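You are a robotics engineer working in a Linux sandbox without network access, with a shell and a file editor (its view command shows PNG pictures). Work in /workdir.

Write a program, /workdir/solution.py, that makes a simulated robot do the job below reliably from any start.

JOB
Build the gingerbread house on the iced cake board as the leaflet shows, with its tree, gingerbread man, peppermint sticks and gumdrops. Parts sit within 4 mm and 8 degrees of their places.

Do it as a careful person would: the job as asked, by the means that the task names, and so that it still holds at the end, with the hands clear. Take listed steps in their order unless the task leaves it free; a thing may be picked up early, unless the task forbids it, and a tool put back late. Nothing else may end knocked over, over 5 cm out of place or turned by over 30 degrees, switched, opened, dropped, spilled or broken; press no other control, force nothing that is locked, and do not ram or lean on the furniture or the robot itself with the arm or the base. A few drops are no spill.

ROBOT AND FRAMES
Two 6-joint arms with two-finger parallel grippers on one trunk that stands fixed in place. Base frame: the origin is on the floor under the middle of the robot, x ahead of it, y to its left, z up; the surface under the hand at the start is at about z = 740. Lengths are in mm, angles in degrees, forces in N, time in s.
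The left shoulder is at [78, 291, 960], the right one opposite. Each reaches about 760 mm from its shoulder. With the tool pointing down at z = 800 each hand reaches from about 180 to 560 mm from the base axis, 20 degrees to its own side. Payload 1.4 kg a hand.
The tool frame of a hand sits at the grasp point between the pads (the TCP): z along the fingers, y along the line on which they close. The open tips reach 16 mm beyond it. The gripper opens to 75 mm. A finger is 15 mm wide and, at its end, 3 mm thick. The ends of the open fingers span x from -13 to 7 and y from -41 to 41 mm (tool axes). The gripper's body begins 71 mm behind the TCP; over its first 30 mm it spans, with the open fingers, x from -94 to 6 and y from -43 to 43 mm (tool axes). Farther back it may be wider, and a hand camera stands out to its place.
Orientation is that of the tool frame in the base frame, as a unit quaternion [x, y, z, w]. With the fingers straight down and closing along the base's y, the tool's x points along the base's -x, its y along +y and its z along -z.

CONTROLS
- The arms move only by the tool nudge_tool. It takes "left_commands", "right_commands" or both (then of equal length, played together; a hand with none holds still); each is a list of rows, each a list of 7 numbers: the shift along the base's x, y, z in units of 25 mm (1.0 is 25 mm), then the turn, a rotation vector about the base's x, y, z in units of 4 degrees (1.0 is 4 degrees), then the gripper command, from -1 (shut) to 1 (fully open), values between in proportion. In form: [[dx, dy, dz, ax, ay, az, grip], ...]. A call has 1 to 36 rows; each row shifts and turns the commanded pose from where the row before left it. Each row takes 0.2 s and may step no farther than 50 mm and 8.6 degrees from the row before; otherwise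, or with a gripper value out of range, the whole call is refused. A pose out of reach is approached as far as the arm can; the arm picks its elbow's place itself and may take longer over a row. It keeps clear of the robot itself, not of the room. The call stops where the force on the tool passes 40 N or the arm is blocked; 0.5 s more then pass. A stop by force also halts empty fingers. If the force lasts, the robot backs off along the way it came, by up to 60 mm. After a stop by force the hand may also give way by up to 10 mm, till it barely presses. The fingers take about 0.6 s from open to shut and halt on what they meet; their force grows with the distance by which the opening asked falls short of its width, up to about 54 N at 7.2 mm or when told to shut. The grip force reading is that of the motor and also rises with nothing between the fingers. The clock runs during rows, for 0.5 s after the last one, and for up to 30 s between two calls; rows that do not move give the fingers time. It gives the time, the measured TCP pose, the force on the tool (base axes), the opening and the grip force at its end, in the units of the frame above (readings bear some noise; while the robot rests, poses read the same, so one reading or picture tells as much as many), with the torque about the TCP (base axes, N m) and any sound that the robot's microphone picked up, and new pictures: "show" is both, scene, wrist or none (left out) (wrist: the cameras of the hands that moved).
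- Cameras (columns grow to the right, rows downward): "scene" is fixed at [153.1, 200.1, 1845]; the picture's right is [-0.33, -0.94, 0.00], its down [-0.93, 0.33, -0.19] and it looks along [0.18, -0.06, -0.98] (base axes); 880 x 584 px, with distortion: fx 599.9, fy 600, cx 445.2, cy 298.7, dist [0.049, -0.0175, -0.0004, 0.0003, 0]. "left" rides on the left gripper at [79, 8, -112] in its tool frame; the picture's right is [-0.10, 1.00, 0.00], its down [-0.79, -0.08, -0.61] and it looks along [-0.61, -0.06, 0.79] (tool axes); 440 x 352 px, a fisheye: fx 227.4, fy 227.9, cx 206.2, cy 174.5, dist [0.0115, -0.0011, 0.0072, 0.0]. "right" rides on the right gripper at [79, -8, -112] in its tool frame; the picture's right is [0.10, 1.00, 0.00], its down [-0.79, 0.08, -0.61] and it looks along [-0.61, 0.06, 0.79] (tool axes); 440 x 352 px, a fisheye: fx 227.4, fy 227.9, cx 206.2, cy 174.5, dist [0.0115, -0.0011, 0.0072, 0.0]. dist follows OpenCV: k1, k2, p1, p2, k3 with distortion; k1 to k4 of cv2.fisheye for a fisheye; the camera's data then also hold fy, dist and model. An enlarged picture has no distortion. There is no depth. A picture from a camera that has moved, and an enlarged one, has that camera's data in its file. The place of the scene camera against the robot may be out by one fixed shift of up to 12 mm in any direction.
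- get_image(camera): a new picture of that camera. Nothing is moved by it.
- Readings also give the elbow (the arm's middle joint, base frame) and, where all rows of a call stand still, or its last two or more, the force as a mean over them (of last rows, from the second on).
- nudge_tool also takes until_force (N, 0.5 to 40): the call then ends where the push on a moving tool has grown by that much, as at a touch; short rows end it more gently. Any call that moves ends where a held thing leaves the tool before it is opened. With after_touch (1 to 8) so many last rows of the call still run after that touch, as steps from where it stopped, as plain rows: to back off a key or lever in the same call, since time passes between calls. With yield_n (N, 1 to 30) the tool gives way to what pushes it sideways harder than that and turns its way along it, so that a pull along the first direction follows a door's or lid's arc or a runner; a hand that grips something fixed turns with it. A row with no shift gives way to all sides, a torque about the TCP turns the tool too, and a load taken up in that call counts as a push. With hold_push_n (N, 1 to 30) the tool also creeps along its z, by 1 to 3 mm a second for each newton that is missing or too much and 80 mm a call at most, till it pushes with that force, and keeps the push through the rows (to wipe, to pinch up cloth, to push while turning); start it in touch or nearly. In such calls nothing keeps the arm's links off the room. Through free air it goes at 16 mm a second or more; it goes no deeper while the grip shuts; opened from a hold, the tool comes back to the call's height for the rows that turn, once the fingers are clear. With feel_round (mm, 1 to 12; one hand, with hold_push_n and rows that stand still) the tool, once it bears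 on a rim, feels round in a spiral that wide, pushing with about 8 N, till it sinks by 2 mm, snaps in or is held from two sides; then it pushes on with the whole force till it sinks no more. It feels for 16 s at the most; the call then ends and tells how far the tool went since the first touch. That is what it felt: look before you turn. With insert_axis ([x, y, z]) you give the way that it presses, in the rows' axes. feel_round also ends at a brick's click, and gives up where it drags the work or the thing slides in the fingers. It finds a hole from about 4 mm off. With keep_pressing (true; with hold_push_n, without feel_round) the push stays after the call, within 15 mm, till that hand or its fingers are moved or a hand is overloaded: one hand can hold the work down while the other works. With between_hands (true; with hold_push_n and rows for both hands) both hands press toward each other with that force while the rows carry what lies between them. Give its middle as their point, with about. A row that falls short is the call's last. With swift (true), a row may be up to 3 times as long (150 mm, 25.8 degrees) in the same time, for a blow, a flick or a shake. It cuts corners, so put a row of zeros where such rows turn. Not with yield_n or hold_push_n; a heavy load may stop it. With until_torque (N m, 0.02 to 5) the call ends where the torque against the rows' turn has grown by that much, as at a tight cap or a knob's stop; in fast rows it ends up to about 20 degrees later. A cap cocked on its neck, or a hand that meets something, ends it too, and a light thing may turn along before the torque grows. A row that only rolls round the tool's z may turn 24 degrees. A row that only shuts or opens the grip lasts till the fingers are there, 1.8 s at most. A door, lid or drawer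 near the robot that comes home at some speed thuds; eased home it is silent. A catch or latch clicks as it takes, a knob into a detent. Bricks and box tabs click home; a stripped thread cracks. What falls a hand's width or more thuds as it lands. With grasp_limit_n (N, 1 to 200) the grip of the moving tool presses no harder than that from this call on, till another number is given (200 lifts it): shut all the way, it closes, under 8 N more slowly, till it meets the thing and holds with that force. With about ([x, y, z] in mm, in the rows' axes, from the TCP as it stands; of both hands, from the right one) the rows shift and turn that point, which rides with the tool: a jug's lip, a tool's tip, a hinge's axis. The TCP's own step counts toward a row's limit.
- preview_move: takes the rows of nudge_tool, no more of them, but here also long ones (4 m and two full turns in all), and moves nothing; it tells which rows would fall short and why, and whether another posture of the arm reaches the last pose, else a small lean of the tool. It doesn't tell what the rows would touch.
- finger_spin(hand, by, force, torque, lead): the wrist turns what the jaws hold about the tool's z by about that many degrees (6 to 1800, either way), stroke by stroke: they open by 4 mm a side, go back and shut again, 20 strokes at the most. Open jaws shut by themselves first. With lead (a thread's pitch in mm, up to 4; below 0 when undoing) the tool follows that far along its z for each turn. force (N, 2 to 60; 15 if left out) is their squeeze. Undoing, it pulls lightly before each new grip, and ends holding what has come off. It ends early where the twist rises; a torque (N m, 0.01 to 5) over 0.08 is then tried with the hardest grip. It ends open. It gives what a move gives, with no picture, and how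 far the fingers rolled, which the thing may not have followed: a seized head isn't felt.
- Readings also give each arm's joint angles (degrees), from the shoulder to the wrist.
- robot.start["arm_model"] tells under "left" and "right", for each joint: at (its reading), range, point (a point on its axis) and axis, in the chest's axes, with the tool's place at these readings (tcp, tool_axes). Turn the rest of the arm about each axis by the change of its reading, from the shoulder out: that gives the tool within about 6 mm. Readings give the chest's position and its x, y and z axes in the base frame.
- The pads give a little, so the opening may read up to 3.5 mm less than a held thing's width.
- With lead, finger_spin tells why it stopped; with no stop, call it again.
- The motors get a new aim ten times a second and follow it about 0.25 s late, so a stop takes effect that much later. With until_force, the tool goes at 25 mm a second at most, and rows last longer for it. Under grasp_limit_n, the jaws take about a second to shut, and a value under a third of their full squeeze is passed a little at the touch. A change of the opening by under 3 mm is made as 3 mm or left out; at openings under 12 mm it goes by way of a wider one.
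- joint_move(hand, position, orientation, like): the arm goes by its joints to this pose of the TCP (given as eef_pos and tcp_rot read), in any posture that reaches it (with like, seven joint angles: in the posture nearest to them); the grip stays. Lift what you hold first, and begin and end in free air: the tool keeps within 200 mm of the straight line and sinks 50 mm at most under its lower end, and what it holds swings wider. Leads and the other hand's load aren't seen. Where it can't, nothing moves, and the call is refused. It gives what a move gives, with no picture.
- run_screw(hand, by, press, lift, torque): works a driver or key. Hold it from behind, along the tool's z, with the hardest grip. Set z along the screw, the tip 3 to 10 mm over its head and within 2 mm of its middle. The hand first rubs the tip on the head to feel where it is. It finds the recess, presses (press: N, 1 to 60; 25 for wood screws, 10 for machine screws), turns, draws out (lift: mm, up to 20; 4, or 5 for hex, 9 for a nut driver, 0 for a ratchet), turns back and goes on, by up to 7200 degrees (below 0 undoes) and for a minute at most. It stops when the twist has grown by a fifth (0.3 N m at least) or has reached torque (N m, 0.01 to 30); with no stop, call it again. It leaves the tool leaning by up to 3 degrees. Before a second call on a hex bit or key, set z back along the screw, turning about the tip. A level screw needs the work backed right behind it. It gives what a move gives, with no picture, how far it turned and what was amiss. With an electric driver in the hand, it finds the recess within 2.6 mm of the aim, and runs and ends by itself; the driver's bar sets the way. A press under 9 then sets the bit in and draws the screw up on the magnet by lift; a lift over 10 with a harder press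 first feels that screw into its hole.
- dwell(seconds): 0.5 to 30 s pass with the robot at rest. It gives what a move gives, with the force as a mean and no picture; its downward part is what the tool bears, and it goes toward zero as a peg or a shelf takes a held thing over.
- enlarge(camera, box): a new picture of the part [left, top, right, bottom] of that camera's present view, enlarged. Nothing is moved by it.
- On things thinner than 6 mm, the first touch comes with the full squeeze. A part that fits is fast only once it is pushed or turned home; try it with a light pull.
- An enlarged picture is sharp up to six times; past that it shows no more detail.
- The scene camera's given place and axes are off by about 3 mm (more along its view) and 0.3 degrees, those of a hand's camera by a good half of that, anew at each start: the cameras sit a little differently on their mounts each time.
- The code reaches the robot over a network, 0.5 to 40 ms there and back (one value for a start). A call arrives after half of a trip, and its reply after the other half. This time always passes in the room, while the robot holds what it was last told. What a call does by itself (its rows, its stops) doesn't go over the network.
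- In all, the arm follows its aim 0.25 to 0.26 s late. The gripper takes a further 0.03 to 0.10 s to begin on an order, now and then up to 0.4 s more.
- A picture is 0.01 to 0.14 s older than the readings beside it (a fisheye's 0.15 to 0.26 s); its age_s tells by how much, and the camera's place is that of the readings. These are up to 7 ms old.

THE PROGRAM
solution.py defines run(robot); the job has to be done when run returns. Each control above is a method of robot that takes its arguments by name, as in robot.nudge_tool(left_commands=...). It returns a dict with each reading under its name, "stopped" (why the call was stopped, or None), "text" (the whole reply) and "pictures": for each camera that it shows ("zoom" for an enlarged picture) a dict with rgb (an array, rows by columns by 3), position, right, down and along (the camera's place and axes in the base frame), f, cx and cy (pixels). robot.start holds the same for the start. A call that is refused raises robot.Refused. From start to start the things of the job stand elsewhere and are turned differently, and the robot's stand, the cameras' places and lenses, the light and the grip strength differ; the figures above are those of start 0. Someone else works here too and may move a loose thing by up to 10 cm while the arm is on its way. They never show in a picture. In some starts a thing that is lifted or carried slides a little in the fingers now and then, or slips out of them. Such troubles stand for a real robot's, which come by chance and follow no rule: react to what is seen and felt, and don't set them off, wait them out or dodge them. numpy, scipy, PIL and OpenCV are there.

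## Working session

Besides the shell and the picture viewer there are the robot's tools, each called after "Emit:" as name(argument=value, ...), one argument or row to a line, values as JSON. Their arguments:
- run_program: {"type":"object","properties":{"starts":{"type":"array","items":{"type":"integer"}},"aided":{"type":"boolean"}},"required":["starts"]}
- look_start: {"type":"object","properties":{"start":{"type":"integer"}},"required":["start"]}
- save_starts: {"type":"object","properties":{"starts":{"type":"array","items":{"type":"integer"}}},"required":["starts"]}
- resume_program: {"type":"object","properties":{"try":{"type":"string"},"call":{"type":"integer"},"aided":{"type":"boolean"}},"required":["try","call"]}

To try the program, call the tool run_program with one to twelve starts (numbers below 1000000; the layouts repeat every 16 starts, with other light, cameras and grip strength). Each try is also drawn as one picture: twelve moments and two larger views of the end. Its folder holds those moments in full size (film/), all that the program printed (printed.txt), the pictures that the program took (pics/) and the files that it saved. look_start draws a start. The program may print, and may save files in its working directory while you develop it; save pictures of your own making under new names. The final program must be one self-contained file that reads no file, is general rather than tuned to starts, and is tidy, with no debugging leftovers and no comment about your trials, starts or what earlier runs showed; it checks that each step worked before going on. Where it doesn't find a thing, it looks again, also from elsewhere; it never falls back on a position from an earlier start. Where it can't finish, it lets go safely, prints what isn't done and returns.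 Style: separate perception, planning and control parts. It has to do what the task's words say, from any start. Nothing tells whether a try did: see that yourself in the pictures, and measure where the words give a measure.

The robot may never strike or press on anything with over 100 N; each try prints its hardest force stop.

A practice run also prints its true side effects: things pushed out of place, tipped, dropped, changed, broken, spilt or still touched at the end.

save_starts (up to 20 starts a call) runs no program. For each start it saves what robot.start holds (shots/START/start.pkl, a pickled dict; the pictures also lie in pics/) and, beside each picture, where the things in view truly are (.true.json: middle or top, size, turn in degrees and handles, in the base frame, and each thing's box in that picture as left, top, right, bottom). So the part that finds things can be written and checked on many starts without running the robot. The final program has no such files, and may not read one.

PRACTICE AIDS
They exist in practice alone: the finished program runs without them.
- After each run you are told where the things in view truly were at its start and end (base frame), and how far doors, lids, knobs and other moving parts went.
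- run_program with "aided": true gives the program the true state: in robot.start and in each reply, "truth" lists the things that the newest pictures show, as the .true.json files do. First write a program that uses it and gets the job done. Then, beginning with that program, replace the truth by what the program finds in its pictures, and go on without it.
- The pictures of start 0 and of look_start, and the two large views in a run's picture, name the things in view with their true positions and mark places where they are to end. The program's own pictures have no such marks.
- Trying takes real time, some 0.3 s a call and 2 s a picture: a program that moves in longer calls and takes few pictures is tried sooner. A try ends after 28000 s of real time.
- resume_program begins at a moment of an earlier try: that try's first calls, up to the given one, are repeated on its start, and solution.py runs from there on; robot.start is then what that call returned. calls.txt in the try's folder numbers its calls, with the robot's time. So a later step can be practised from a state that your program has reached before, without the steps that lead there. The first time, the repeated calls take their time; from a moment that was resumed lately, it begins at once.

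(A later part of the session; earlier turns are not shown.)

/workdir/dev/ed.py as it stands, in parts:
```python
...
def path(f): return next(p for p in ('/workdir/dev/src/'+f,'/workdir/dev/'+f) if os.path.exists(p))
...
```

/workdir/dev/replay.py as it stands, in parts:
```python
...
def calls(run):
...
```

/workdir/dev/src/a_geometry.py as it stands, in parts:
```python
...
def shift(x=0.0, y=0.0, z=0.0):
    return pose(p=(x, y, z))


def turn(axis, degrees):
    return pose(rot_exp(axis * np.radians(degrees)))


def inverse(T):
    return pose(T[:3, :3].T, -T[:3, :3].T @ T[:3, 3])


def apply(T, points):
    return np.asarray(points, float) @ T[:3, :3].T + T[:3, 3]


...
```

```bash
cd /workdir/dev; cat src/b_kit.py src/c_hand.py; cat recorder.py
```

```text
from a_geometry import *

# ======================================================================================
# The kit: colours, shapes, and the places that the leaflet gives the parts
# ======================================================================================

TABLE, ICING, BLUE, BROWN, TEAL, RED, GREEN, YELLOW, ORANGE, WOOD, CANDY, SNOW, HAND, PIPING, UNSURE = range(15)
# Colours as ln(red / green) and ln(green / blue), less those of the table; only the hand and piping count by brightness.
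CHROMA = np.array([(0, 0, 0), (-0.03, -0.08, 0), (-0.24, -0.27, 0), (0.40, 0.29, 0), (-0.38, -0.22, 0),
                   (0.93, -0.06, 0), (-0.66, 0.5, 0), (0.13, 0.88, 0), (0.66, 0.76, 0), (0.12, 0.12, 0),
                   (0.25, -0.13, 0), (-0.03, -0.08, 0), (-0.07, -0.16, -1.1), (0.1, 0, 0.7), (0, 0, 0)])
TRACKED = ~np.isin(np.arange(len(CHROMA)), (TABLE, UNSURE))
DARK_LEVEL = 5.0
LEAST_STEP, LEAST_COARSE_STEP = 0.15, 0.07
EDGE_NOISE, FINEST_DETAIL, BLUR = 2.0, 0.3, 1.2
FISHEYE_RADIUS = 235

TABLE_Z = 740.0
BOARD_HALF, BOARD_THICKNESS = np.array([135.0, 105.0]), 10.0
COOKIE, STRIPE_PERIOD = 6.0, 12.0

# Places on the board, from the middle of its top; the house's front faces -y.
HOUSE = np.array([-28.65, 22.35])
WALL_SPACING, GABLE_SPACING = 86.7, 96.4
DOOR_PLACE, MAN_PLACE, TREE_PLACE = (-49.85, -49.15), (-101.15, -74.35), (90.15, 42.55)
SOCKETS = (-56.85, -89.45), (1.55, -89.45)
RINGS = {RED: (47.95, -74.35), GREEN: (81.15, -74.35), YELLOW: (114.35, -74.35)}
BEAD_HEIGHT = 8.5
GABLE_PEAK, GABLE_EAVES = np.array([0.0, 107.0]), np.array([57.0, 62.8])
TAB_HEIGHT, SLANT = 9.0, 5.0
ROOF_SLOTS = np.array([(0, -0.5, 0), (0, 0.5, 0)]) * GABLE_SPACING
SLANT_DROP = ROOF_SLOTS[1, 1] * np.sin(np.radians(SLANT))
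RACK_SLOTS, RACK_FLOOR = (-78, -26, 26, 78), 8.0


def bead(x, y, length, yaw):
    section = mirrored([(3.5, 0), (3.5, 3.5), (2.05, 6.75), (0, BEAD_HEIGHT)])
    return plate(section, length, BLUE).moved(shift(x, y) @ turn(Z, yaw + 90))


def board_pieces():
    """The icing on the board, piece by piece, and last the board itself."""
    pair, beads = (-7, 7), []
    for x in HOUSE[0] + np.array([-0.5, 0.5]) * WALL_SPACING:
        beads += [(x + s, HOUSE[1], 80, 90) for s in pair] + [(x, HOUSE[1] + s, 9.9, 0) for s in (-66.5, 66.5)]
    x, y = DOOR_PLACE
    beads += [(x + s, y, 25.8, 90) for s in pair] + [(x, y - 19.1, 9.9, 0)]
    x, y = MAN_PLACE
    beads += [(x, y + s, 28, 0) for s in pair] + [(x + s, y, 9.9, 90) for s in (-21.1, 21.1)]
    x, y = TREE_PLACE
    beads += [(x + a, y + s, 17, 0) for a in (-16.7, 16.7) for s in pair] + [(x + s, y, 9.9, 90) for s in (-31.2, 31.2)]
    socket = lathe([(12, 0), (10.1, 12.2), (7.4, 12.2), (5.5, 10), (5.5, 0)], BLUE)
    pieces = [bead(*b) for b in beads] + [socket.moved(shift(*place)) for place in SOCKETS]
    pieces += [lathe([(15.6, 0), (15, 3.5), (12.6, 3.5), (11.6, 0)], colour, 20).moved(shift(*place))
               for colour, place in RINGS.items()]
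    corners = [p for (sx, sy), a in zip(((1, 1), (-1, 1), (-1, -1), (1, -1)), (0, 90, 180, 270))
               for p in arc(121 * sx, 91 * sy, 14, a, a + 90, 4)]
    return pieces + [prism(corners, -BOARD_THICKNESS, 0, ICING)]


def gable_half():
    down = unit(GABLE_EAVES - GABLE_PEAK)
    up = np.array([-down[1], down[0]])
    tab = [GABLE_PEAK + s * down + h * up for s, h in ((50.1, 0), (50.1, 6), (48.3, 10), (36.8, 10), (35, 6), (35, 0))]
    slot = [(37.8, 0), (39, 4), (39, 33.5), (47.6, 33.5), (47.6, 4), (48.8, 0)]
    return slot + [(57, 0), *map(tuple, [GABLE_EAVES, *tab, GABLE_PEAK])]


def dome(colour):
    return lathe([(0, 0), (10, 0), (9.3, 9.9), (7.5, 15.1), (4.8, 17.4), (0, 19)], colour)


def piping(line):
    """A thin white line on a face that looks along z."""
    ends = np.stack([line[:-1], line[1:]], axis=1)
    return Mesh(np.zeros((0, 3, 3)), PIPING, (ends, np.tile(Z, (len(ends), 2, 1)), np.full(len(ends), PIPING)))


def roof():
    slots = [(x, 48.2 * end + y) for end in (1, -1) for x, y in ((0, 4.3), (9.2, 4.3), (9.2, -4.3), (0, -4.3))]
    scallops = [piping(np.c_[np.array(arc(0, 0, 1, -78, 78, 7)) * (6.4, 9.1) + (x, y), np.full(7, COOKIE + 0.7)])
                for x, y in product((13.5, 27.5), (-52.6, -34.4, 34.4, 52.6))]
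    half = joined([prism([(0, -66), (41, -66), (41, 66), (0, 66), *slots], 0, COOKIE, BROWN), *scallops,
                   block((-39, 61.5, COOKIE), (39, 66.1, COOKIE + 2.5), UNSURE)])
    return half + half.moved(turn(Z, 180)) + dome(ORANGE).moved(shift(z=COOKIE))


def stick():
    """Its stripes would pass for its ends, so only its long sides make its outline."""
    mesh = lathe([(0, 0), (4.7, 0), (4.7, 62), (0, 62)], CANDY, 12)
    long = np.ptp(mesh.ends[..., 2], axis=1) > 1
    return Mesh(mesh.triangles, CANDY, (mesh.ends[long], mesh.sides[long], mesh.edge_material[long]))


def rack(half_width):
    rails = [block((3.6 - half_width, y + s - 3.5, RACK_FLOOR), (half_width - 3.6, y + s + 3.5, 17), TEAL)
             for y in RACK_SLOTS for s in (-7.4, 7.4)]
    return joined([block((-half_width, -95.9, 0), (half_width, 95.9, RACK_FLOOR), TEAL), *rails])


def make_shapes():
    """Every shape stands on its own z = 0; flat cookies lie in their x and z."""
    tree = [(26.6, 0), (26.6, 10.5), (30.7, 10.5), (16.6, 36.7), (23.6, 36.7), (12.6, 60.7), (17.6, 60.7), (9.3, 82)]
    halves = {
        "wall": [(62, 0), (62, 62), (53.5, 62), (52.4, 59.5), (52.4, 30.5), (44, 30.5), (44, 59.5), (42.9, 62)],
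        "window gable": gable_half(),
        "doorway gable": arc(0, 35.8, 15.7, 75, 0, 6) + [(15.7, 0)] + gable_half(),
        "door": [(14.9, 0)] + arc(0, 35.1, 14.9, 0, 90, 5),
        "man": [(0, 16), (1.2, 0), (17.3, 0), (10, 24.4), (10, 27.8)] + arc(17.3, 33.2, 5.4, -90, 90, 5)
        + arc(0, 49.5, 10.1, -50, 90, 6),
        "lower tree half": tree + [(5.5, 82), (4.2, 79.1), (4.2, 40.7)],
        "upper tree half": [(4.2, 42.4), (4.2, 2.9), (5.5, 0)] + tree}
    shapes = {name: plate(mirrored(half), COOKIE, BROWN) for name, half in halves.items()}
    shapes["roof"], shapes["stick"] = roof(), stick()
    shapes["chimney"] = plate(mirrored([(0, 11.8), (15.7, 0), (15.7, 43)]), 26.4, BROWN) \
        + block((-18, -15, 43), (18, 15, 47), SNOW)
    shapes["stick holder"] = block((-40, -20, 0), (40, 20, 16), WOOD)
    shapes.update({"red gumdrop": dome(RED), "green gumdrop": dome(GREEN), "yellow gumdrop": dome(YELLOW),
                   "wide rack": rack(69.8), "narrow rack": rack(35.7), "board": joined(board_pieces())})
    return shapes


SHAPES = make_shapes()
COOKIES = ("wall", "window gable", "doorway gable", "door", "man", "lower tree half", "upper tree half")
GUMDROPS = ("red gumdrop", "green gumdrop", "yellow gumdrop")
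ROUND = ("stick", *GUMDROPS)


class Step:
    """One part to set, with its equivalent poses on the board, or on another site.

    The catches are the heights at which it can be caught on the way down, each with the axis (0 for its x, 1 for its y)
    along which it has little play there. The bases are the parts that it fits into. It may be let go once it is seen
    no higher over its seat than the drop.
    """

    def __init__(self, name, place, catches=((BEAD_HEIGHT, 1),), bases=(), drop=2.5, site=None):
        self.name, self.catches, self.entry, self.bases, self.drop, self.site = name, catches, catches[0][0], bases, drop, site
        self.places = [place @ turn(Z, yaw) for yaw in range(0, 360, 20 if name in ROUND else 360 if name == "board" else 180)]


def leaflet():
    """The steps in their order; those of one group may be done in any order."""
    house, slope = shift(*HOUSE), np.degrees(np.arctan2(*((GABLE_EAVES - GABLE_PEAK) * (1, -1))[::-1]))
    ridge, gables = house @ shift(z=GABLE_PEAK[1]), ("window gable", "doorway gable")
    return [[Step("wall", house @ shift(x=s * WALL_SPACING / 2) @ turn(Z, 90)) for s in (-1, 1)],
            [Step("door", shift(*DOOR_PLACE) @ turn(Z, 90))],
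            *([Step(name, house @ shift(y=s * GABLE_SPACING / 2), ((62, 1), (30.5, 0)), ("wall",))]
              for name, s in zip(gables, (1, -1))),
            [Step("roof", ridge @ turn(Z, yaw) @ turn(Y, slope) @ shift(x=42.55), ((TAB_HEIGHT + SLANT_DROP, 1),), gables)
             for yaw in (0, 180)],
            [Step("lower tree half", shift(*TREE_PLACE))],
            [Step("chimney", ridge @ shift(z=COOKIE / np.cos(np.radians(slope)) - 11.8), ((9, 0),), ("roof",))],
            [Step("man", shift(*MAN_PLACE))],
            [Step("upper tree half", shift(*TREE_PLACE) @ turn(Z, 90), ((82, 1), (40.7, 0)), ("lower tree half",))],
            *([Step(name + " gumdrop", shift(*RINGS[colour]), ((3.5, 0),), drop=5.5)]
              for name, colour in (("yellow", YELLOW), ("green", GREEN), ("red", RED))),
            [Step("stick", shift(*place), ((12.2, 0),), drop=4.0) for place in SOCKETS]]
from b_kit import *

# ======================================================================================
# The hand's shape, in the tool frame
# ======================================================================================

# A finger, level by level: z, its least x, its thickness. Its front is flat.
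FINGER_LEVELS = [(-62, -92, 24.4), (-53, -92, 23.9), (-35, -39, 16.7), (-23, -31, 11.4), (-11, -23.4, 6.9),
                 (1, -15.5, 4.9), (11.3, -6.3, 3.0), (13.3, -4.3, 2.5)]
FINGER_FRONT, WIDEST = 6.2, 75.0
FINGERS = {side: loft([(z, x, FINGER_FRONT, min(0, side * t), max(0, side * t)) for z, x, t in FINGER_LEVELS], HAND)
           for side in (1, -1)}
PALM = block((-97, -43, -96), (6, 43, -62), UNSURE) + block((-73, -29, -200), (-15, 29, -96), UNSURE)


def ball_row(first, last, radius):
    count = int(np.linalg.norm(np.subtract(last, first)) / (1.1 * radius)) + 2
    return np.c_[np.linspace(first, last, count), np.full(count, radius)]


# Balls (x, y, z, radius) that fill the hand; those of a finger are counted from its pad.
FINGER_BALLS = np.vstack([ball_row((back + r, r, z), (7 - r, r, z), r) for z, back, r in (
    (14, -6, 2), (11, -8.5, 2), (7.5, -11.5, 2.2), (4, -14.5, 2.5), (0, -17.5, 2.8), (-5, -21, 3.2), (-11, -25, 3.8),
    (-18, -30, 5), (-27, -37, 7), (-39, -58, 9.5), (-54, -96, 13))])
PALM_BALLS = np.vstack([*(ball_row((-80, y, -79), (-11, y, -79), 19) for y in (-26, 0, 26)),
                        ball_row((-46, 0, -115), (-44, 0, -175), 34), (-84, 0, -97, 19),
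                        ball_row((-15, 0, -125), (66, 0, -125), 13), (83, 0, -122, 24)])


def hand_balls(gap):
    pad = FINGER_BALLS + (0, gap / 2, 0, 0)
    return np.vstack([pad, pad * (1, -1, 1, 1), PALM_BALLS])


# ---------------- development only ----------------
import pickle as _pickle, sys as _sys, traceback as _tb, time as _time
class _Recorder:
    def __init__(s, robot):
        s._r, s.start, s.Refused, s.n = robot, robot.start, robot.Refused, 0
        s._f = open('calls.pkl', 'wb'); s._dump('start', {}, robot.start); s.clock = 0; s.base = 0; s.truth = robot.start.get('truth')
    def _dump(s, name, args, reply):
        light = dict(reply)
        if 'pictures' in light: light['pictures'] = {k: {a: b for a, b in p.items() if a != 'rgb'} for k, p in light['pictures'].items()}
        _pickle.dump((s.n, name, args, light), s._f); s._f.flush()
    def __getattr__(s, name):
        def call(**args):
            s.n += 1
            reply = getattr(s._r, name)(**args); s._dump(name, args, reply); s.clock = reply.get('clock', s.clock)
            if reply.get('truth'):
                t = reply['truth']; t = t['things'] if isinstance(t, dict) else t; names = {x['name'] for x in t}
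                old = s.truth or []; old = old['things'] if isinstance(old, dict) else old
                s.truth = t + [x for x in old if sum(y['name'] == x['name'] for y in t) < sum(y['name'] == x['name'] for y in old) and all(np.linalg.norm(np.subtract(y['centre'], x['centre'])) > 6 or y['name'] != x['name'] or ('tree' in x['name'] and abs((y['yaw'] - x['yaw'] + 90) % 180 - 90) > 45) for y in t)]
            return reply
        return call
_LOG = None; _ROBOT = None
def _f(a):
    if isinstance(a, (float, np.floating)): return f'{a:.2f}'
    if isinstance(a, np.ndarray): return '[' + ' '.join(f'{v:.1f}' for v in a.ravel()) + ']'
    if isinstance(a, (list, tuple)): return '(' + ','.join(_f(v) for v in a) + ')'
    return str(a)
def log(*a):
    print(f'[{_ROBOT.n} {_ROBOT.clock:.0f}s]', *map(_f, a), file=_LOG, flush=True)
def degrees_of(T):
    v = pose_twist(T); v[3:] = np.degrees(v[3:]); return v
_SCENE = None
_view_init = View.__init__
def _numbered(s, picture, camera):
    _view_init(s, picture, camera); s.n = _ROBOT.n if _ROBOT else 0
View.__init__ = _numbered
def _bodies():
    return [*_SCENE.things, _SCENE.mount, *(b for a in _SCENE.arms for b in (*a.parts, a.camera))]
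def show(fit, views):
    import os
    B = _bodies(); ix = lambda b: B.index(b) if b in B else None
    with open('looks.pkl', 'ab') as f:
        _pickle.dump(dict(n=_ROBOT.n, bodies=[(b.name, b.local, ix(b.parent), _SCENE.places.get(b)) for b in B], views=[(v.n, ix(v.camera)) for v in views],
                          free=[ix(b) for b in fit.free], start=fit.start, prior=np.diag(fit.prior) ** -0.5, watched=sorted({ix(o.body) for o in fit.outlines}), truth=_ROBOT.truth,
                          tints=[_SCENE.tints.get(a) for a in _SCENE.arms]), f)
    os.makedirs('fits', exist_ok=True); ims = []
    for view in views:
        im = np.clip(view.rgb[..., ::-1] * (150 / max(np.percentile(view.rgb, 80), 30)), 0, 255).astype('u1').copy()
        for o in fit.outlines:
            if o.view is not view: continue
            px = view.pixels(apply(inverse(view.camera.world) @ o.body.world, o.points))
            for p, mi, w in zip(px, o.misses(), o.weight):
                if np.isfinite(p).all() and np.abs(p).max() < 2000:
                    cv2.circle(im, tuple(np.round(p * 16).astype(int).tolist()), 14, (0, 255, 0) if w > 0.3 and abs(mi) < 1.8 else (0, 0, 255), -1, cv2.LINE_AA, 4)
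        pad = np.zeros((440, 440, 3), 'u1'); pad[:im.shape[0], :im.shape[1]] = im[:440, :440]; ims.append(pad)
    cv2.imwrite(f'fits/{_ROBOT.n:04d}.jpg', np.hstack(ims))
def true_place(part, transfer):
    if getattr(getattr(transfer, "step", None), "site", None): return None
    t = _ROBOT.truth
    if not t: return None
    t = t['things'] if isinstance(t, dict) else t
    b = [x for x in t if 'board' in x['name']]
    if b: _ROBOT.board = b[0]
    b = _ROBOT.board; B = inverse(shift(*b['centre'][:2], 750) @ turn(Z, b['yaw'])); c = apply(transfer.place, corners(part).mean(axis=0))
    key = part.name.split()[-1] if 'tree' not in part.name else 'tree'
    t = [x for x in t if key in x['name']]
    if not t: return None
    x = min(t, key=lambda x: np.linalg.norm(apply(B, x['centre']) - c))
    return transfer.place[:3, :3].T @ (apply(B, x['centre']) - c), int((x['yaw'] - b['yaw'] + 45) % 90 - 45), x['tilt']
def true_all(scene):
    class T: pass
    out = []
    for part, place in scene.places.items():
        T.place = place; t = true_place(part, T)
        out.append(f"\n    {part.name}: {_f(t)}")
    return ''.join(out)
def _key(r):
    return np.r_[r['left_eef_pos'], r['right_eef_pos'], r['left_joint angles'], r['right_joint angles'], r['clock'] / 10]
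def checkpoint(scene):
    reply = _ROBOT.dwell(seconds=0.5)
    state = dict(things=[(b.name, b.local, scene.things.index(b.parent) if b.parent in scene.things else None, scene.places.get(b)) for b in scene.things],
                 arms=[(a.aim, a.offsets, a.bias, a.sag, a.opening, a.camera.local, scene.tints[a]) for a in scene.arms], far=scene.far_edge, table=scene.table, mount=scene.mount.local,
                 start=_ROBOT.first, n=_ROBOT.n, truth=_ROBOT.truth, extra={k: v for k, v in scene.__dict__.items() if k in ('board_start',)})
    _pickle.dump(state, open(f'state_{_ROBOT.n}.pkl', 'wb')); np.save(f'state_{_ROBOT.n}.npy', _key(reply)); log('STATE', _ROBOT.n, 'cpu', _time.process_time())
_STATE = None
def _resume(robot):
    global _STATE
    import glob
    robot.first = robot.start
    if robot.start['clock'] < 1: return
    d, f = min((np.linalg.norm(np.load(f) - _key(robot.start)), f) for f in sorted(glob.glob('/workdir/runs/*/state_*.npy'), reverse=True))
    _STATE = _pickle.load(open(f[:-3] + 'pkl', 'rb')); robot.first = _STATE['start']; robot.n = _STATE['n']; robot.truth = _STATE['truth']
    robot.now, robot.start = robot.start, robot.first
    log('resumed', f, d)
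def resumed(scene):
    global _SCENE
    state, _SCENE = _STATE, scene
    if not state: return None
    scene.things = [Body(n, T, SHAPES[n]) for n, T, p, _ in state['things']]; scene.board = scene.things[0]; scene.unseen = []; scene.far_edge = state['far']
    scene.table, scene.mount.local = state['table'], state['mount']; scene.__dict__.update(state['extra'])
    for b, (n, T, p, place) in zip(scene.things, state['things']):
        b.parent = None if p is None else scene.things[p]
        if place is not None: scene.places[b] = place
    for a, s in zip(scene.arms, state['arms']):
        a.aim, a.offsets, a.bias, a.sag, a.opening, a.camera.local, scene.tints[a] = s; a._note(_ROBOT.now); a.wanted = a.read
    return scene
_survey, _leaflet, _build = survey, leaflet, build
def survey(scene):
    if not resumed(scene): _survey(scene)
def leaflet():
    if not _SCENE: return _leaflet()
    return [[s for s in g if not any(b.name == s.name and any(np.allclose(place, p) for p in s.places) for b, place in _SCENE.places.items())] for g in _leaflet()]
def build(scene, steps):
    checkpoint(scene); return _build(scene, steps)
_run = run
def run(robot):
    global _LOG, _ROBOT
    np.set_printoptions(suppress=True, precision=2, linewidth=200)
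    _ROBOT = _Recorder(robot); _LOG = open('log.txt', 'w')
    _resume(_ROBOT)
    try: _run(_ROBOT)
    except Exception:
        _tb.print_exc(file=_LOG); _LOG.flush(); print("CRASH", _tb.format_exc().splitlines()[-1])
```

```bash
cd /workdir; for s in 49 51 52 53 54 55 58 59 60 63; do echo "== $s $(grep -A30 '^.*DONE' runs/038_start$s/log.txt | tail -n +2 | sed -E 's/^ +//; s/ gable/G/; s/ tree half/T/; s/ gumdrop//; s/: \(/:/; s/\)$//; s/-0\.0/0/g; s/\.0([] ,])/\1/g' | tr '\n' ' ')"; done; ls runs/038_start49
```

```text
== 49 wall:[-0.7 1 0],0,0 wall:[-0.6 0.3 0],0,0 windowG:[-0.4 -0.6 -0.5],0,0 doorwayG:[1.6 -0.2 -0.5],0,0 roof:[-2.2 -0.7 -0.6],1,38 roof:[1.2 -0.7 -1.4],1,38 lowerT:[-0.2 1.4 0],0,0 chimney:[-0.6 -0.7 0.7],1,0 man:[1.2 0.4 0.2],1,0 upperT:[-1.4 -0.2 0],0,0 yellow:[31.8 10.1 -0.5],-45,0 green:[-1 0.9 -0.5],-45,0 red:[-3.1 -0.5 -0.5],-41,0 stick:[-1.3 -0.8 0],40,0 stick:[1.1 1.5 0],-40,0 
== 51 wall:[-0.8 1.7 0],0,0 wall:[-0.6 1.7 0],0,0 windowG:[2.5 0.9 -0.5],0,0 doorwayG:[2.2 1.1 -0.5],0,0 roof:[4.3 1.5 1.1],0,38 roof:[0.1 -2.4 -2.2],0,38 lowerT:[-1.3 1.1 0],0,0 chimney:[-18.6 0.3 -8.3],0,52 man:[-1.4 0.2 0.2],0,0 upperT:[-1.1 -1.3 0],0,0 yellow:[-30.1 -10.5 -0.5],-14,0 green:[0.7 -1.2 -0.5],-14,0 red:[-0.1 -1.6 -0.5],29,0 stick:[-1.1 0.2 0],9,0 stick:[-1.1 0.4 0],30,0 
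== 52 wall:[0.6 1.6 0],0,0 wall:[-0.1 -0.9 0],0,0 door:[0.7 -0.3 0],0,0 windowG:[1.4 -1 -0.5],1,0 doorwayG:[0.1 -0.7 -0.5],0,0 roof:[2.7 0.9 -0.2],0,38 lowerT:[0.9 0 0],0,0 man:[-1.4 -0.6 0.2],0,0 upperT:[0 0.9 0],0,0 green:[-1.1 0.4 -0.5],21,0 red:[-0.5 1.1 -0.5],-10,0 stick:[0.2 0.6 0],-20,0 stick:[0 -0.5 0],0,0 
== 53 wall:[1.6 -1.6 0],0,0 wall:[0.1 -0.4 0],0,0 door:[-0.6 -0.1 0],0,0 windowG:[2.3 1.4 -0.5],-1,0 doorwayG:[1.6 2.4 -0.5],-1,0 roof:[3.8 1.1 0.6],0,38 roof:[0 -3.8 -2.3],0,38 lowerT:[-1.5 0.4 0],0,0 chimney:[-2.3 -3.5 0.7],0,0 man:[-1 -2.4 0.2],1,0 upperT:[0.4 1.5 0],0,0 green:[-0.7 -1.6 -0.5],-19,0 red:[0.5 0.5 -0.5],-34,0 stick:[1.2 0.3 0],-31,0 stick:[0.6 1.3 0],-31,0 
== 54 wall:[0.9 -1.2 0],0,0 wall:[0.3 -2.2 0],0,0 windowG:[3.1 0.1 -0.5],0,0 doorwayG:[3.4 0.7 -0.5],0,0 roof:[4.6 1.8 1.3],0,38 roof:[-0.8 -2.1 -2.9],0,38 lowerT:[0.8 0.7 0],0,0 chimney:[-3.3 -0.9 0.7],0,0 man:[-2.5 -0.8 0.2],0,0 upperT:[-0.7 0.8 0],0,0 yellow:[30 10.2 -0.5],31,0 green:[-1.6 0.4 -0.5],31,0 red:[0.6 0.2 -0.5],-10,0 stick:[-0.2 -1.7 0],-19,0 stick:[-0.8 -0.4 0],18,0 
== 55 wall:[-0.4 -0.9 0],0,0 wall:[0.6 -2.4 0],0,0 windowG:[2.5 0.4 -0.5],0,0 doorwayG:[1.9 1.7 -0.5],0,0 roof:[-3.5 -0.6 0.4],0,38 roof:[0 -1.5 -2.3],0,38 lowerT:[1 -0.8 0],0,0 chimney:[-2.2 -0.6 0.7],0,0 man:[-0.8 -1.2 0.2],1,0 upperT:[0.8 1 0],0,0 yellow:[-6.4 33.8 -0.5],21,0 green:[-1.2 0.4 -0.5],21,0 red:[1.9 0.7 -0.5],-1,0 stick:[-0.7 1.2 0],1,0 stick:[-0.5 0.2 0],40,0 
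== 58 wall:[-1.1 -0.9 0],0,0 wall:[-0.6 -2.6 0],0,0 door:[0.3 -0.7 0],0,0 windowG:[2.4 -2 -0.5],0,0 doorwayG:[2.1 -0.6 -0.5],0,2 roof:[3.5 -3.1 0.4],-1,38 roof:[-0.1 2.5 -2.4],0,38 chimney:[5.3 -0.8 0.7],0,5 man:[0.4 0.6 0.2],1,0 yellow:[-18.1 28.8 -0.5],43,0 green:[-1.4 -0.4 -0.5],43,0 red:[-0.7 -1.7 -0.5],-14,0 stick:[0.4 1.5 0],-1,0 stick:[-1.8 -0.2 0],30,0 
== 59 wall:[1.7 2 0],1,0 wall:[0.2 1.5 0],1,0 windowG:[-2.2 1.1 -0.5],1,0 doorwayG:[-3.2 0.9 -0.5],1,0 roof:[3.9 -0.2 0.7],1,38 roof:[-0.5 0.8 -2.6],1,38 lowerT:[0.2 0.8 0],1,0 chimney:[2.8 0 0.7],1,0 man:[2.1 -0.6 0.2],2,0 upperT:[-0.8 0.2 0],1,0 yellow:[15.7 -26.9 -0.5],24,0 green:[-0.9 1.8 -0.5],24,0 red:[1.3 1.9 -0.5],4,0 stick:[0.8 1.6 0],30,0 stick:[-2.6 2.2 0],-30,0 
== 60 wall:[0.6 -0.3 0],0,0 wall:[0.6 -2 0],1,0 door:[-0.1 -0.1 0],0,0 windowG:[1.7 0.4 -0.5],0,0 doorwayG:[2.6 0.8 -0.5],0,1 roof:[3.8 1.6 0.6],0,38 roof:[0.4 -0.6 -2],0,38 lowerT:[-1.2 -0.5 0],1,0 chimney:[-2.6 -0.6 0.7],0,0 man:[-1.2 -0.3 0.2],1,0 yellow:[31.8 -13 -0.5],15,0 green:[1.7 0.3 -0.5],15,0 red:[0.4 -1.6 -0.5],26,0 stick:[-0.4 0.6 0],20,0 stick:[0.8 1.2 0],39,0 
== 63 wall:[0.5 -0.1 0],0,0 wall:[0.9 -0.7 0],0,0 windowG:[1.9 0.1 -0.5],0,3 doorwayG:[0.9 1.4 -0.5],0,1 roof:[2.8 2.5 -0.1],0,38 roof:[0.7 -3.1 -1.7],0,38 lowerT:[0.8 -0.7 0],-1,0 chimney:[1.3 3.3 0.7],0,0 man:[-0.8 -2 0.2],0,0 upperT:[0.7 0.8 0],-1,0 yellow:[26.6 21.8 -0.5],-45,0 green:[1.2 0.4 -0.5],-45,0 red:[-1.1 -0.5 -0.5],21,0 stick:[-0.2 -0.9 0],-8,0 stick:[0.2 -0.6 0],39,0 
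calls.pkl
calls.txt
film
film.png
fits
log.txt
looks.pkl
pics
printed.txt
solution.py
state_1066.npy
state_1066.pkl
state_1122.npy
state_1122.pkl
state_1181.npy
state_1181.pkl
state_1238.npy
state_1238.pkl
state_1293.npy
state_1293.pkl
state_136.npy
state_136.pkl
state_193.npy
state_193.pkl
state_363.npy
state_363.pkl
state_443.npy
state_443.pkl
state_530.npy
state_530.pkl
state_649.npy
state_649.pkl
state_741.npy
state_741.pkl
state_79.npy
state_79.pkl
state_796.npy
state_796.pkl
state_922.npy
state_922.pkl
state_977.npy
state_977.pkl
```

```bash
cd /workdir/dev; cat replay.py | head -30; cat > /tmp/endstats.py <<'E'
import sys,glob
sys.path.insert(0,'/workdir/dev'); sys.path.insert(0,'/workdir/dev/src')
from replay import calls
from b_kit import *
np.set_printoptions(suppress=True,precision=1,linewidth=200)
for run in sorted(glob.glob('/workdir/runs/%s_*'%sys.argv[1])):
    C=calls(run.split('/')[-1])
    C=list(C.values()) if isinstance(C,dict) else C
    last=None
    for c in C:
        r=c[-1]
        if r.get('truth'):
            t=r['truth']; t=t['things'] if isinstance(t,dict) else t
            if any('board' in x['name'] for x in t) and sum('roof' in x['name'] for x in t)==2 and sum('gable' in x['name'] for x in t)==2: last=t
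    if not last: continue
    b=[x for x in last if 'board' in x['name']][0]
    B=inverse(shift(*b['centre'][:2],750)@turn(Z,b['yaw']))
    out=[]
    for key in ('wall','gable','roof','chimney','man','tree','door'):
        P=sorted([tuple(np.round(apply(B,x['centre']),1)) for x in last if key in x['name'] and not (key=='door' and 'gable' in x['name'])],key=lambda p:p[1] if key=='gable' else p[0])
        out.append(key+' '+' '.join(str(np.array(p)) for p in P if abs(p[0])<135 and abs(p[1])<105))
    print(run[-2:],b['yaw'],' '.join(out))
print(b); print([x for x in last if 'roof' in x['name']])
E
./py /tmp/endstats.py 038
```

```text
import sys; sys.path.insert(0,'/workdir/dev')
import pickle,cv2,glob,os,numpy as np
def calls(run):
    d=glob.glob(f'/workdir/runs/{run}')[0]; out=[]
    with open(d+'/calls.pkl','rb') as f:
        while True:
            try: out.append(pickle.load(f))
            except (EOFError,pickle.UnpicklingError): break
    files=sorted((f for f in os.listdir(d+'/pics') if f.endswith('.png') and not f.startswith('000_')),key=lambda f:int(f.split('_')[0])); i=0
    for n,name,args,r in out:
        for k,p in (r.get('pictures') or {}).items():
            if n==0: p['file']=f'000_{k}.png'
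            else: p['file']=files[i]; assert k in files[i]; i+=1
    return d,out
def full(d,c):
    n,name,args,r=c; r=dict(r)
    if r.get('pictures'): r['pictures']={k:dict(p,rgb=cv2.imread(f'{d}/pics/'+p['file'])[...,::-1].copy()) for k,p in r['pictures'].items()}
    return r
class End(BaseException): pass
class Replay:
    """gives the recorded replies in order, whatever is asked"""
    class Refused(Exception): pass
    def __init__(s,run,until=None):
        s.d,s.c=calls(run); s.start=full(s.d,s.c[0]); s.i=0; s.until=until or len(s.c)-1
    def __getattr__(s,name):
        def call(**a):
            s.i+=1
            if s.i>s.until: raise End()
            if s.c[s.i][1]!=name: print('replay diverges at',s.i,name,s.c[s.i][1]); raise End()
            return full(s.d,s.c[s.i])Traceback (most recent call last):
  File "/tmp/endstats.py", line 12, in <module>
    if r.get('truth'):
       ^^^^^
AttributeError: 'str' object has no attribute 'get'
```

View /workdir/runs/038_start54/film.png

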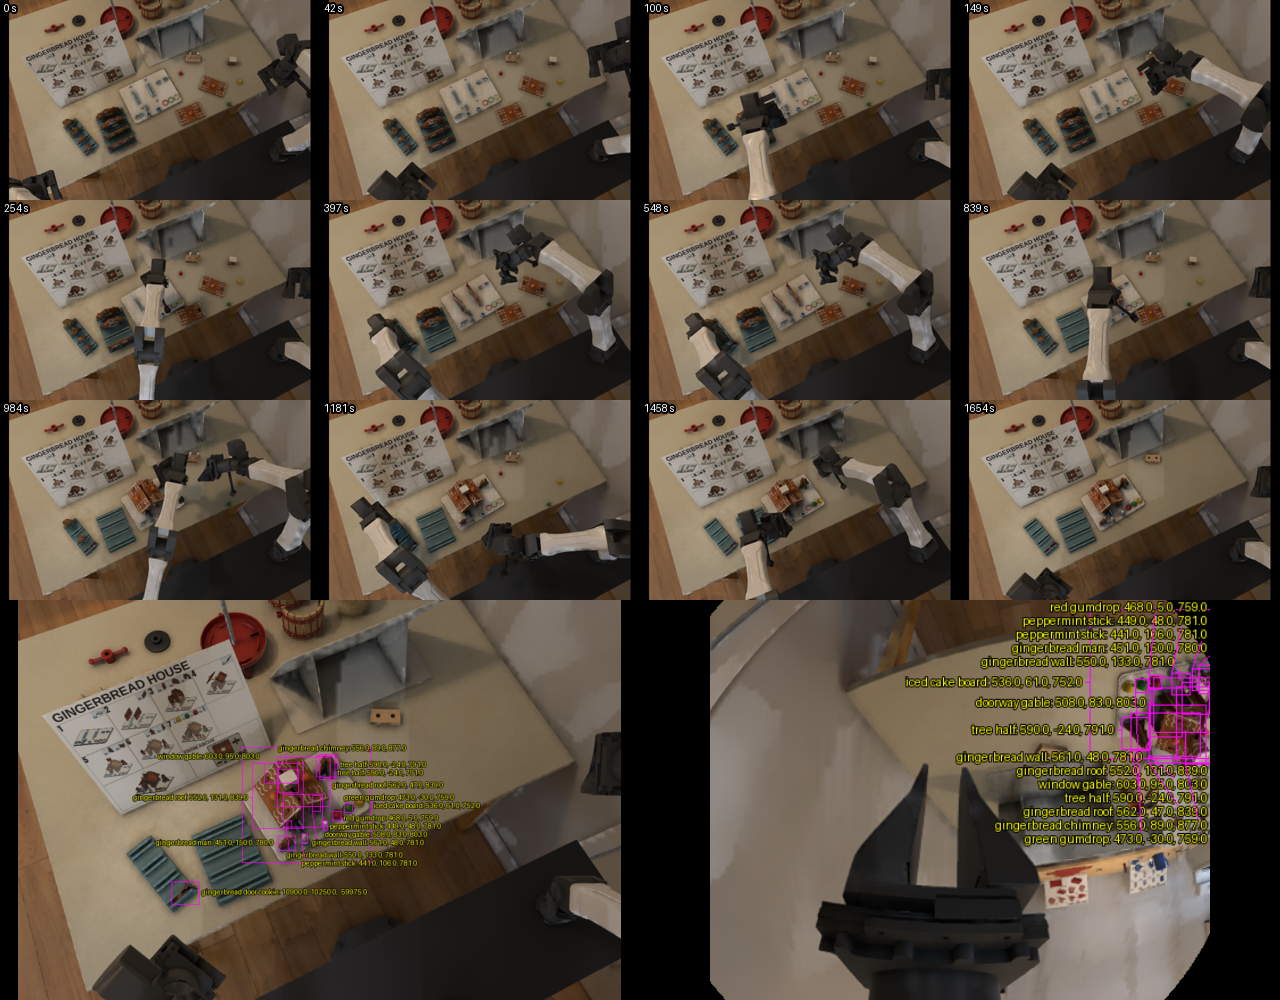

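```bash
cd /workdir/dev; sed -i "s/C=calls(run.split('\/')\[-1\])/C=calls(run.split('\/')[-1])[1]/" /tmp/endstats.py; ./py /tmp/endstats.py 038
```

```text
49 -180.0 wall [-71.  23.  31.] [15. 23. 31.] gable [-27. -26.  53.] [-29.  70.  53.] roof [-70.  23.  89.] [14. 23. 89.] chimney [-28.  23. 127.] man [-100.  -74.   30.] tree [89. 44. 41.] [90. 44. 41.] door 
51 19.0 wall [-70.3  23.1  31. ] [16.4 22.9 31. ] gable [-26.5 -24.7  53. ] [-26.2  71.4  53. ] roof [-68.7  24.7  89. ] [16.7 23.9 89. ] chimney [-47.2  22.6 118. ] man [-99.7 -74.6  30. ] tree [91.5 41.5 41. ] [92.4 41.1 41. ] door 
52 -1.0 wall [-70.4  21.8  31. ] [15.6 22.3 31. ] gable [-28.5 -26.5  53. ] [-27.2  69.5  53. ] roof [14.6 23.3 89. ] chimney  man [-99.7 -73.8  30. ] tree [89.3 42.6 41. ] [90.3 40.6 41. ] door [-50.1 -49.9  25. ]
53 -95.0 wall [-70.4  24.   31. ] [15.1 22.4 31. ] gable [-27.1 -23.4  53. ] [-26.4  72.   53. ] roof [-68.5  26.1  89. ] [16.  23.5 89. ] chimney [-26.3  25.8 127. ] man [-100.1  -72.    30. ] tree [91.7 42.2 41. ] [92.6 43.2 41. ] door [-50.  -48.5  25. ]
54 -83.0 wall [-69.8  22.7  31. ] [15.9 23.2 31. ] gable [-25.2 -25.1  53. ] [-25.6  70.6  53. ] roof [-67.5  24.4  89. ] [17.1 24.1 89. ] chimney [-25.4  23.3 127. ] man [-98.7 -73.5  30. ] tree [90.9 43.2 41. ] [90.9 43.2 41. ] door 
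55 -86.0 wall [-69.6  22.9  31. ] [15.6 22.  31. ] gable [-26.8 -24.2  53. ] [-26.1  71.   53. ] roof [-68.5  23.8  89. ] [15.6 23.  89. ] chimney [-26.5  22.9 127. ] man [-100.3  -73.2   30. ] tree [91.1 41.7 41. ] [93.1 41.6 41. ] door 
58 89.0 wall [-69.4  21.8  31. ] [15.6 21.3 31. ] gable [-26.5 -26.5  53. ] [-26.2  68.6  53. ] roof [-68.4  19.8  89. ] [15.7 19.3 89. ] chimney [-23.4  21.6 127. ] man [-100.7  -73.8   30. ] tree [90.7 18.6 34. ] door [-49.2 -48.9  25. ]
59 93.0 wall [-70.   20.7  31. ] [16.2 22.2 31. ] gable [-25.4 -26.7  53. ] [-26.4  69.5  53. ] roof [-68.   21.6  89. ] [16.2 22.2 89. ] chimney [-25.9  22.4 127. ] man [-99.1 -74.9  30. ] tree [90.4 43.3 41. ] [90.4 43.3 41. ] door 
60 -90.0 wall [-70.  23.  31.] [15. 23. 31.] gable [-26. -25.  53.] [-27.  71.  53.] roof [-69.  23.  89.] [16. 24. 89.] chimney [-26.  23. 127.] man [-100.  -74.   30.] tree [89. 42. 41.] door [-50. -49.  25.]
63 -93.0 wall [-71.3  23.3  31. ] [14.8 22.8 31. ] gable [-27.8 -24.5  53. ] [-26.7  70.7  53. ] roof [-69.4  25.4  89. ] [14.7 24.8 89. ] chimney [-27.4  25.6 127. ] man [-100.4  -72.4   30. ] tree [90.9 41.8 41. ] [91.9 41.9 41. ] door 
{'name': 'iced cake board', 'centre': [464.0, -17.0, 752.0], 'size': [270.0, 210.0, 24.0], 'yaw': -93.0, 'tilt': 0, 'foot_top_z': [740.0, 764.0]}
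[{'name': 'gingerbread roof', 'centre': [493.0, 51.0, 839.0], 'size': [82.0, 132.0, 25.0], 'yaw': 87.0, 'tilt': 38, 'foot_top_z': [804.0, 875.0]}, {'name': 'gingerbread roof', 'centre': [488.0, -33.0, 839.0], 'size': [82.0, 132.0, 25.0], 'yaw': -93.0, 'tilt': 38, 'foot_top_z': [804.0, 875.0]}]
```

```bash
cd /workdir/dev; grep -h -E "INTERRUPTED|TROUBLE|GIVEN|REFUSED|RESYNC" /dev/null $(for s in 49 51 52 53 54 55 58 59 60 63; do echo ../runs/038_start$s/log.txt; done) -H | sed -E 's/..\/runs\/038_start//; s/\/log.txt:/ /' | cut -c1-230 | awk '{k=$1" "$4" "$5" "$6" "$7" "$8" "$9; if (k!=p) print; p=k}'
```

```text
49 [213 345s] TROUBLE Lost lost sight of the narrow rack
49 [362 528s] GIVEN UP the door does not stay in its place
49 [798 994s] TROUBLE Lost lost sight of the chimney
49 [1312 1728s] RESYNC right [0.0 -2.5 4.8 -2.3 0.2 -0.5]
51 [213 336s] TROUBLE Lost lost sight of the narrow rack
51 [366 526s] GIVEN UP the door does not stay in its place
51 [721 954s] TROUBLE Lost lost sight of the chimney
51 [745 988s] INTERRUPTED right stopped in row 11 (right hand): the held thing left the tool; the commanded pose is now the measured one ()
51 [745 988s] TROUBLE Stopped stopped in row 11 (right hand): the held thing left the tool; the commanded pose is now the measured one
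51 [755 1005s] TROUBLE Lost lost sight of the chimney
52 [97 239s] RESYNC right [-1.6 0.1 0.1 0.0 -1.3 -1.2]
52 [159 345s] INTERRUPTED right None (right hand out of reach, approached as far as the arm can: row 21 (row 21: the arm would meet the robot's body; short by 18.0 mm and 1.0 degrees))
52 [496 710s] INTERRUPTED right stopped in row 1 (right hand): the held thing left the tool; the commanded pose is now the measured one ()
52 [496 710s] TROUBLE Stopped stopped in row 1 (right hand): the held thing left the tool; the commanded pose is now the measured one
52 [499 713s] INTERRUPTED right None (right hand out of reach, approached as far as the arm can: row 2 (row 2: the arm would meet the robot's body; short by 4.0 mm and 0.0 degrees))
52 [499 713s] GIVEN UP the right arm does not reach
52 [703 952s] TROUBLE Lost lost sight of the yellow gumdrop
52 [762 1095s] GIVEN UP the yellow gumdrop does not stay in its place
52 [948 1322s] INTERRUPTED left None (left hand out of reach, approached as far as the arm can: row 7 (row 7: the arm would meet the robot's body; short by 6.0 mm and 1.0 degrees))
52 [984 1358s] RESYNC left [1.2 0.5 -0.4 -0.7 2.6 0.9]
53 [379 592s] INTERRUPTED right None (right hand out of reach, approached as far as the arm can: row 13 (row 13: the arm would meet the robot's body; short by 9.0 mm and 2.0 degrees))
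53 [719 924s] INTERRUPTED left None (left hand out of reach, approached as far as the arm can: row 1 (row 1: the arm would meet the robot's body; short by 1.0 mm and 0.0 degrees))
53 [722 928s] TROUBLE FellShort the left arm does not reach
53 [728 948s] INTERRUPTED left None (left hand out of reach, approached as far as the arm can: row 4 (row 4: the arm would meet the robot's body; short by 13.0 mm and 1.0 degrees))
53 [1218 1486s] GIVEN UP the yellow gumdrop is out of reach
53 [1388 1774s] RESYNC right [-0.4 -2.6 -2.0 -11.9 -1.6 1.1]
53 [1390 1776s] INTERRUPTED right stopped in row 6 (right hand): the arm was blocked (forearm on something outside); the commanded pose is now the measured one ()
53 [1390 1776s] TROUBLE Stopped stopped in row 6 (right hand): the arm was blocked (forearm on something outside); the commanded pose is now the measured one
53 [1450 1855s] RESYNC right [-6.6 -2.5 3.6 -0.8 -5.9 -5.8]
54 [229 368s] TROUBLE Lost lost sight of the narrow rack
54 [381 562s] GIVEN UP the door does not stay in its place
55 [207 326s] TROUBLE Lost lost sight of the narrow rack
55 [361 517s] GIVEN UP the door does not stay in its place
55 [363 523s] RESYNC left [-0.1 -0.7 1.0 -3.6 -0.4 -0.8]
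55 [381 547s] RESYNC left [0.3 0.1 -1.1 3.8 -1.1 0.4]
58 [277 437s] INTERRUPTED right None (right hand out of reach, approached as far as the arm can: row 29 (row 29: the arm would meet the robot's body; short by 4.0 mm and 1.0 degrees))
58 [416 566s] RESYNC right [1.6 -1.0 0.3 -0.6 1.2 2.3]
58 [480 643s] TROUBLE Lost lost sight of the roof
58 [681 860s] TROUBLE Trouble the lower tree half is off its place
58 [686 870s] TROUBLE Lost lost sight of the board
58 [761 1009s] GIVEN UP the lower tree half does not stay in its place
58 [1118 1498s] TROUBLE Lost lost sight of the stick holder
59 [231 357s] TROUBLE Lost lost sight of the narrow rack
59 [381 550s] GIVEN UP the door does not stay in its place
59 [570 775s] RESYNC left [-1.8 -0.9 1.4 -1.5 -1.8 -1.8]
59 [1128 1401s] INTERRUPTED right stopped in row 10 (right hand): the held thing left the tool; the commanded pose is now the measured one ()
59 [1128 1401s] TROUBLE Stopped stopped in row 10 (right hand): the held thing left the tool; the commanded pose is now the measured one
60 [92 196s] INTERRUPTED right stopped in row 2 (right hand): the held thing left the tool; the commanded pose is now the measured one ()
60 [92 196s] TROUBLE Stopped stopped in row 2 (right hand): the held thing left the tool; the commanded pose is now the measured one
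60 [119 263s] TROUBLE Lost lost sight of the board
60 [433 605s] TROUBLE Trouble the window gable does not go all the way down
60 [824 996s] RESYNC left [0.1 3.4 -6.3 4.1 -0.3 -0.8]
60 [1088 1319s] INTERRUPTED left None (left hand out of reach, approached as far as the arm can: row 30 (row 30: joint 4 at its end (1 is at the shoulder); short by 7.0 mm and 2.0 degrees))
60 [1090 1326s] TROUBLE Trouble there is no way for the left arm
60 [1093 1329s] INTERRUPTED left None (left hand out of reach, approached as far as the arm can: row 3 (row 3: joint 4 at its end (1 is at the shoulder); short by 4.0 mm and 0.0 degrees))
60 [1093 1329s] GIVEN UP the left arm does not reach
60 [1114 1368s] RESYNC left [2.8 0.1 -2.7 6.8 2.4 1.6]
63 [211 331s] TROUBLE Lost lost sight of the narrow rack
63 [363 515s] GIVEN UP the door does not stay in its place
```

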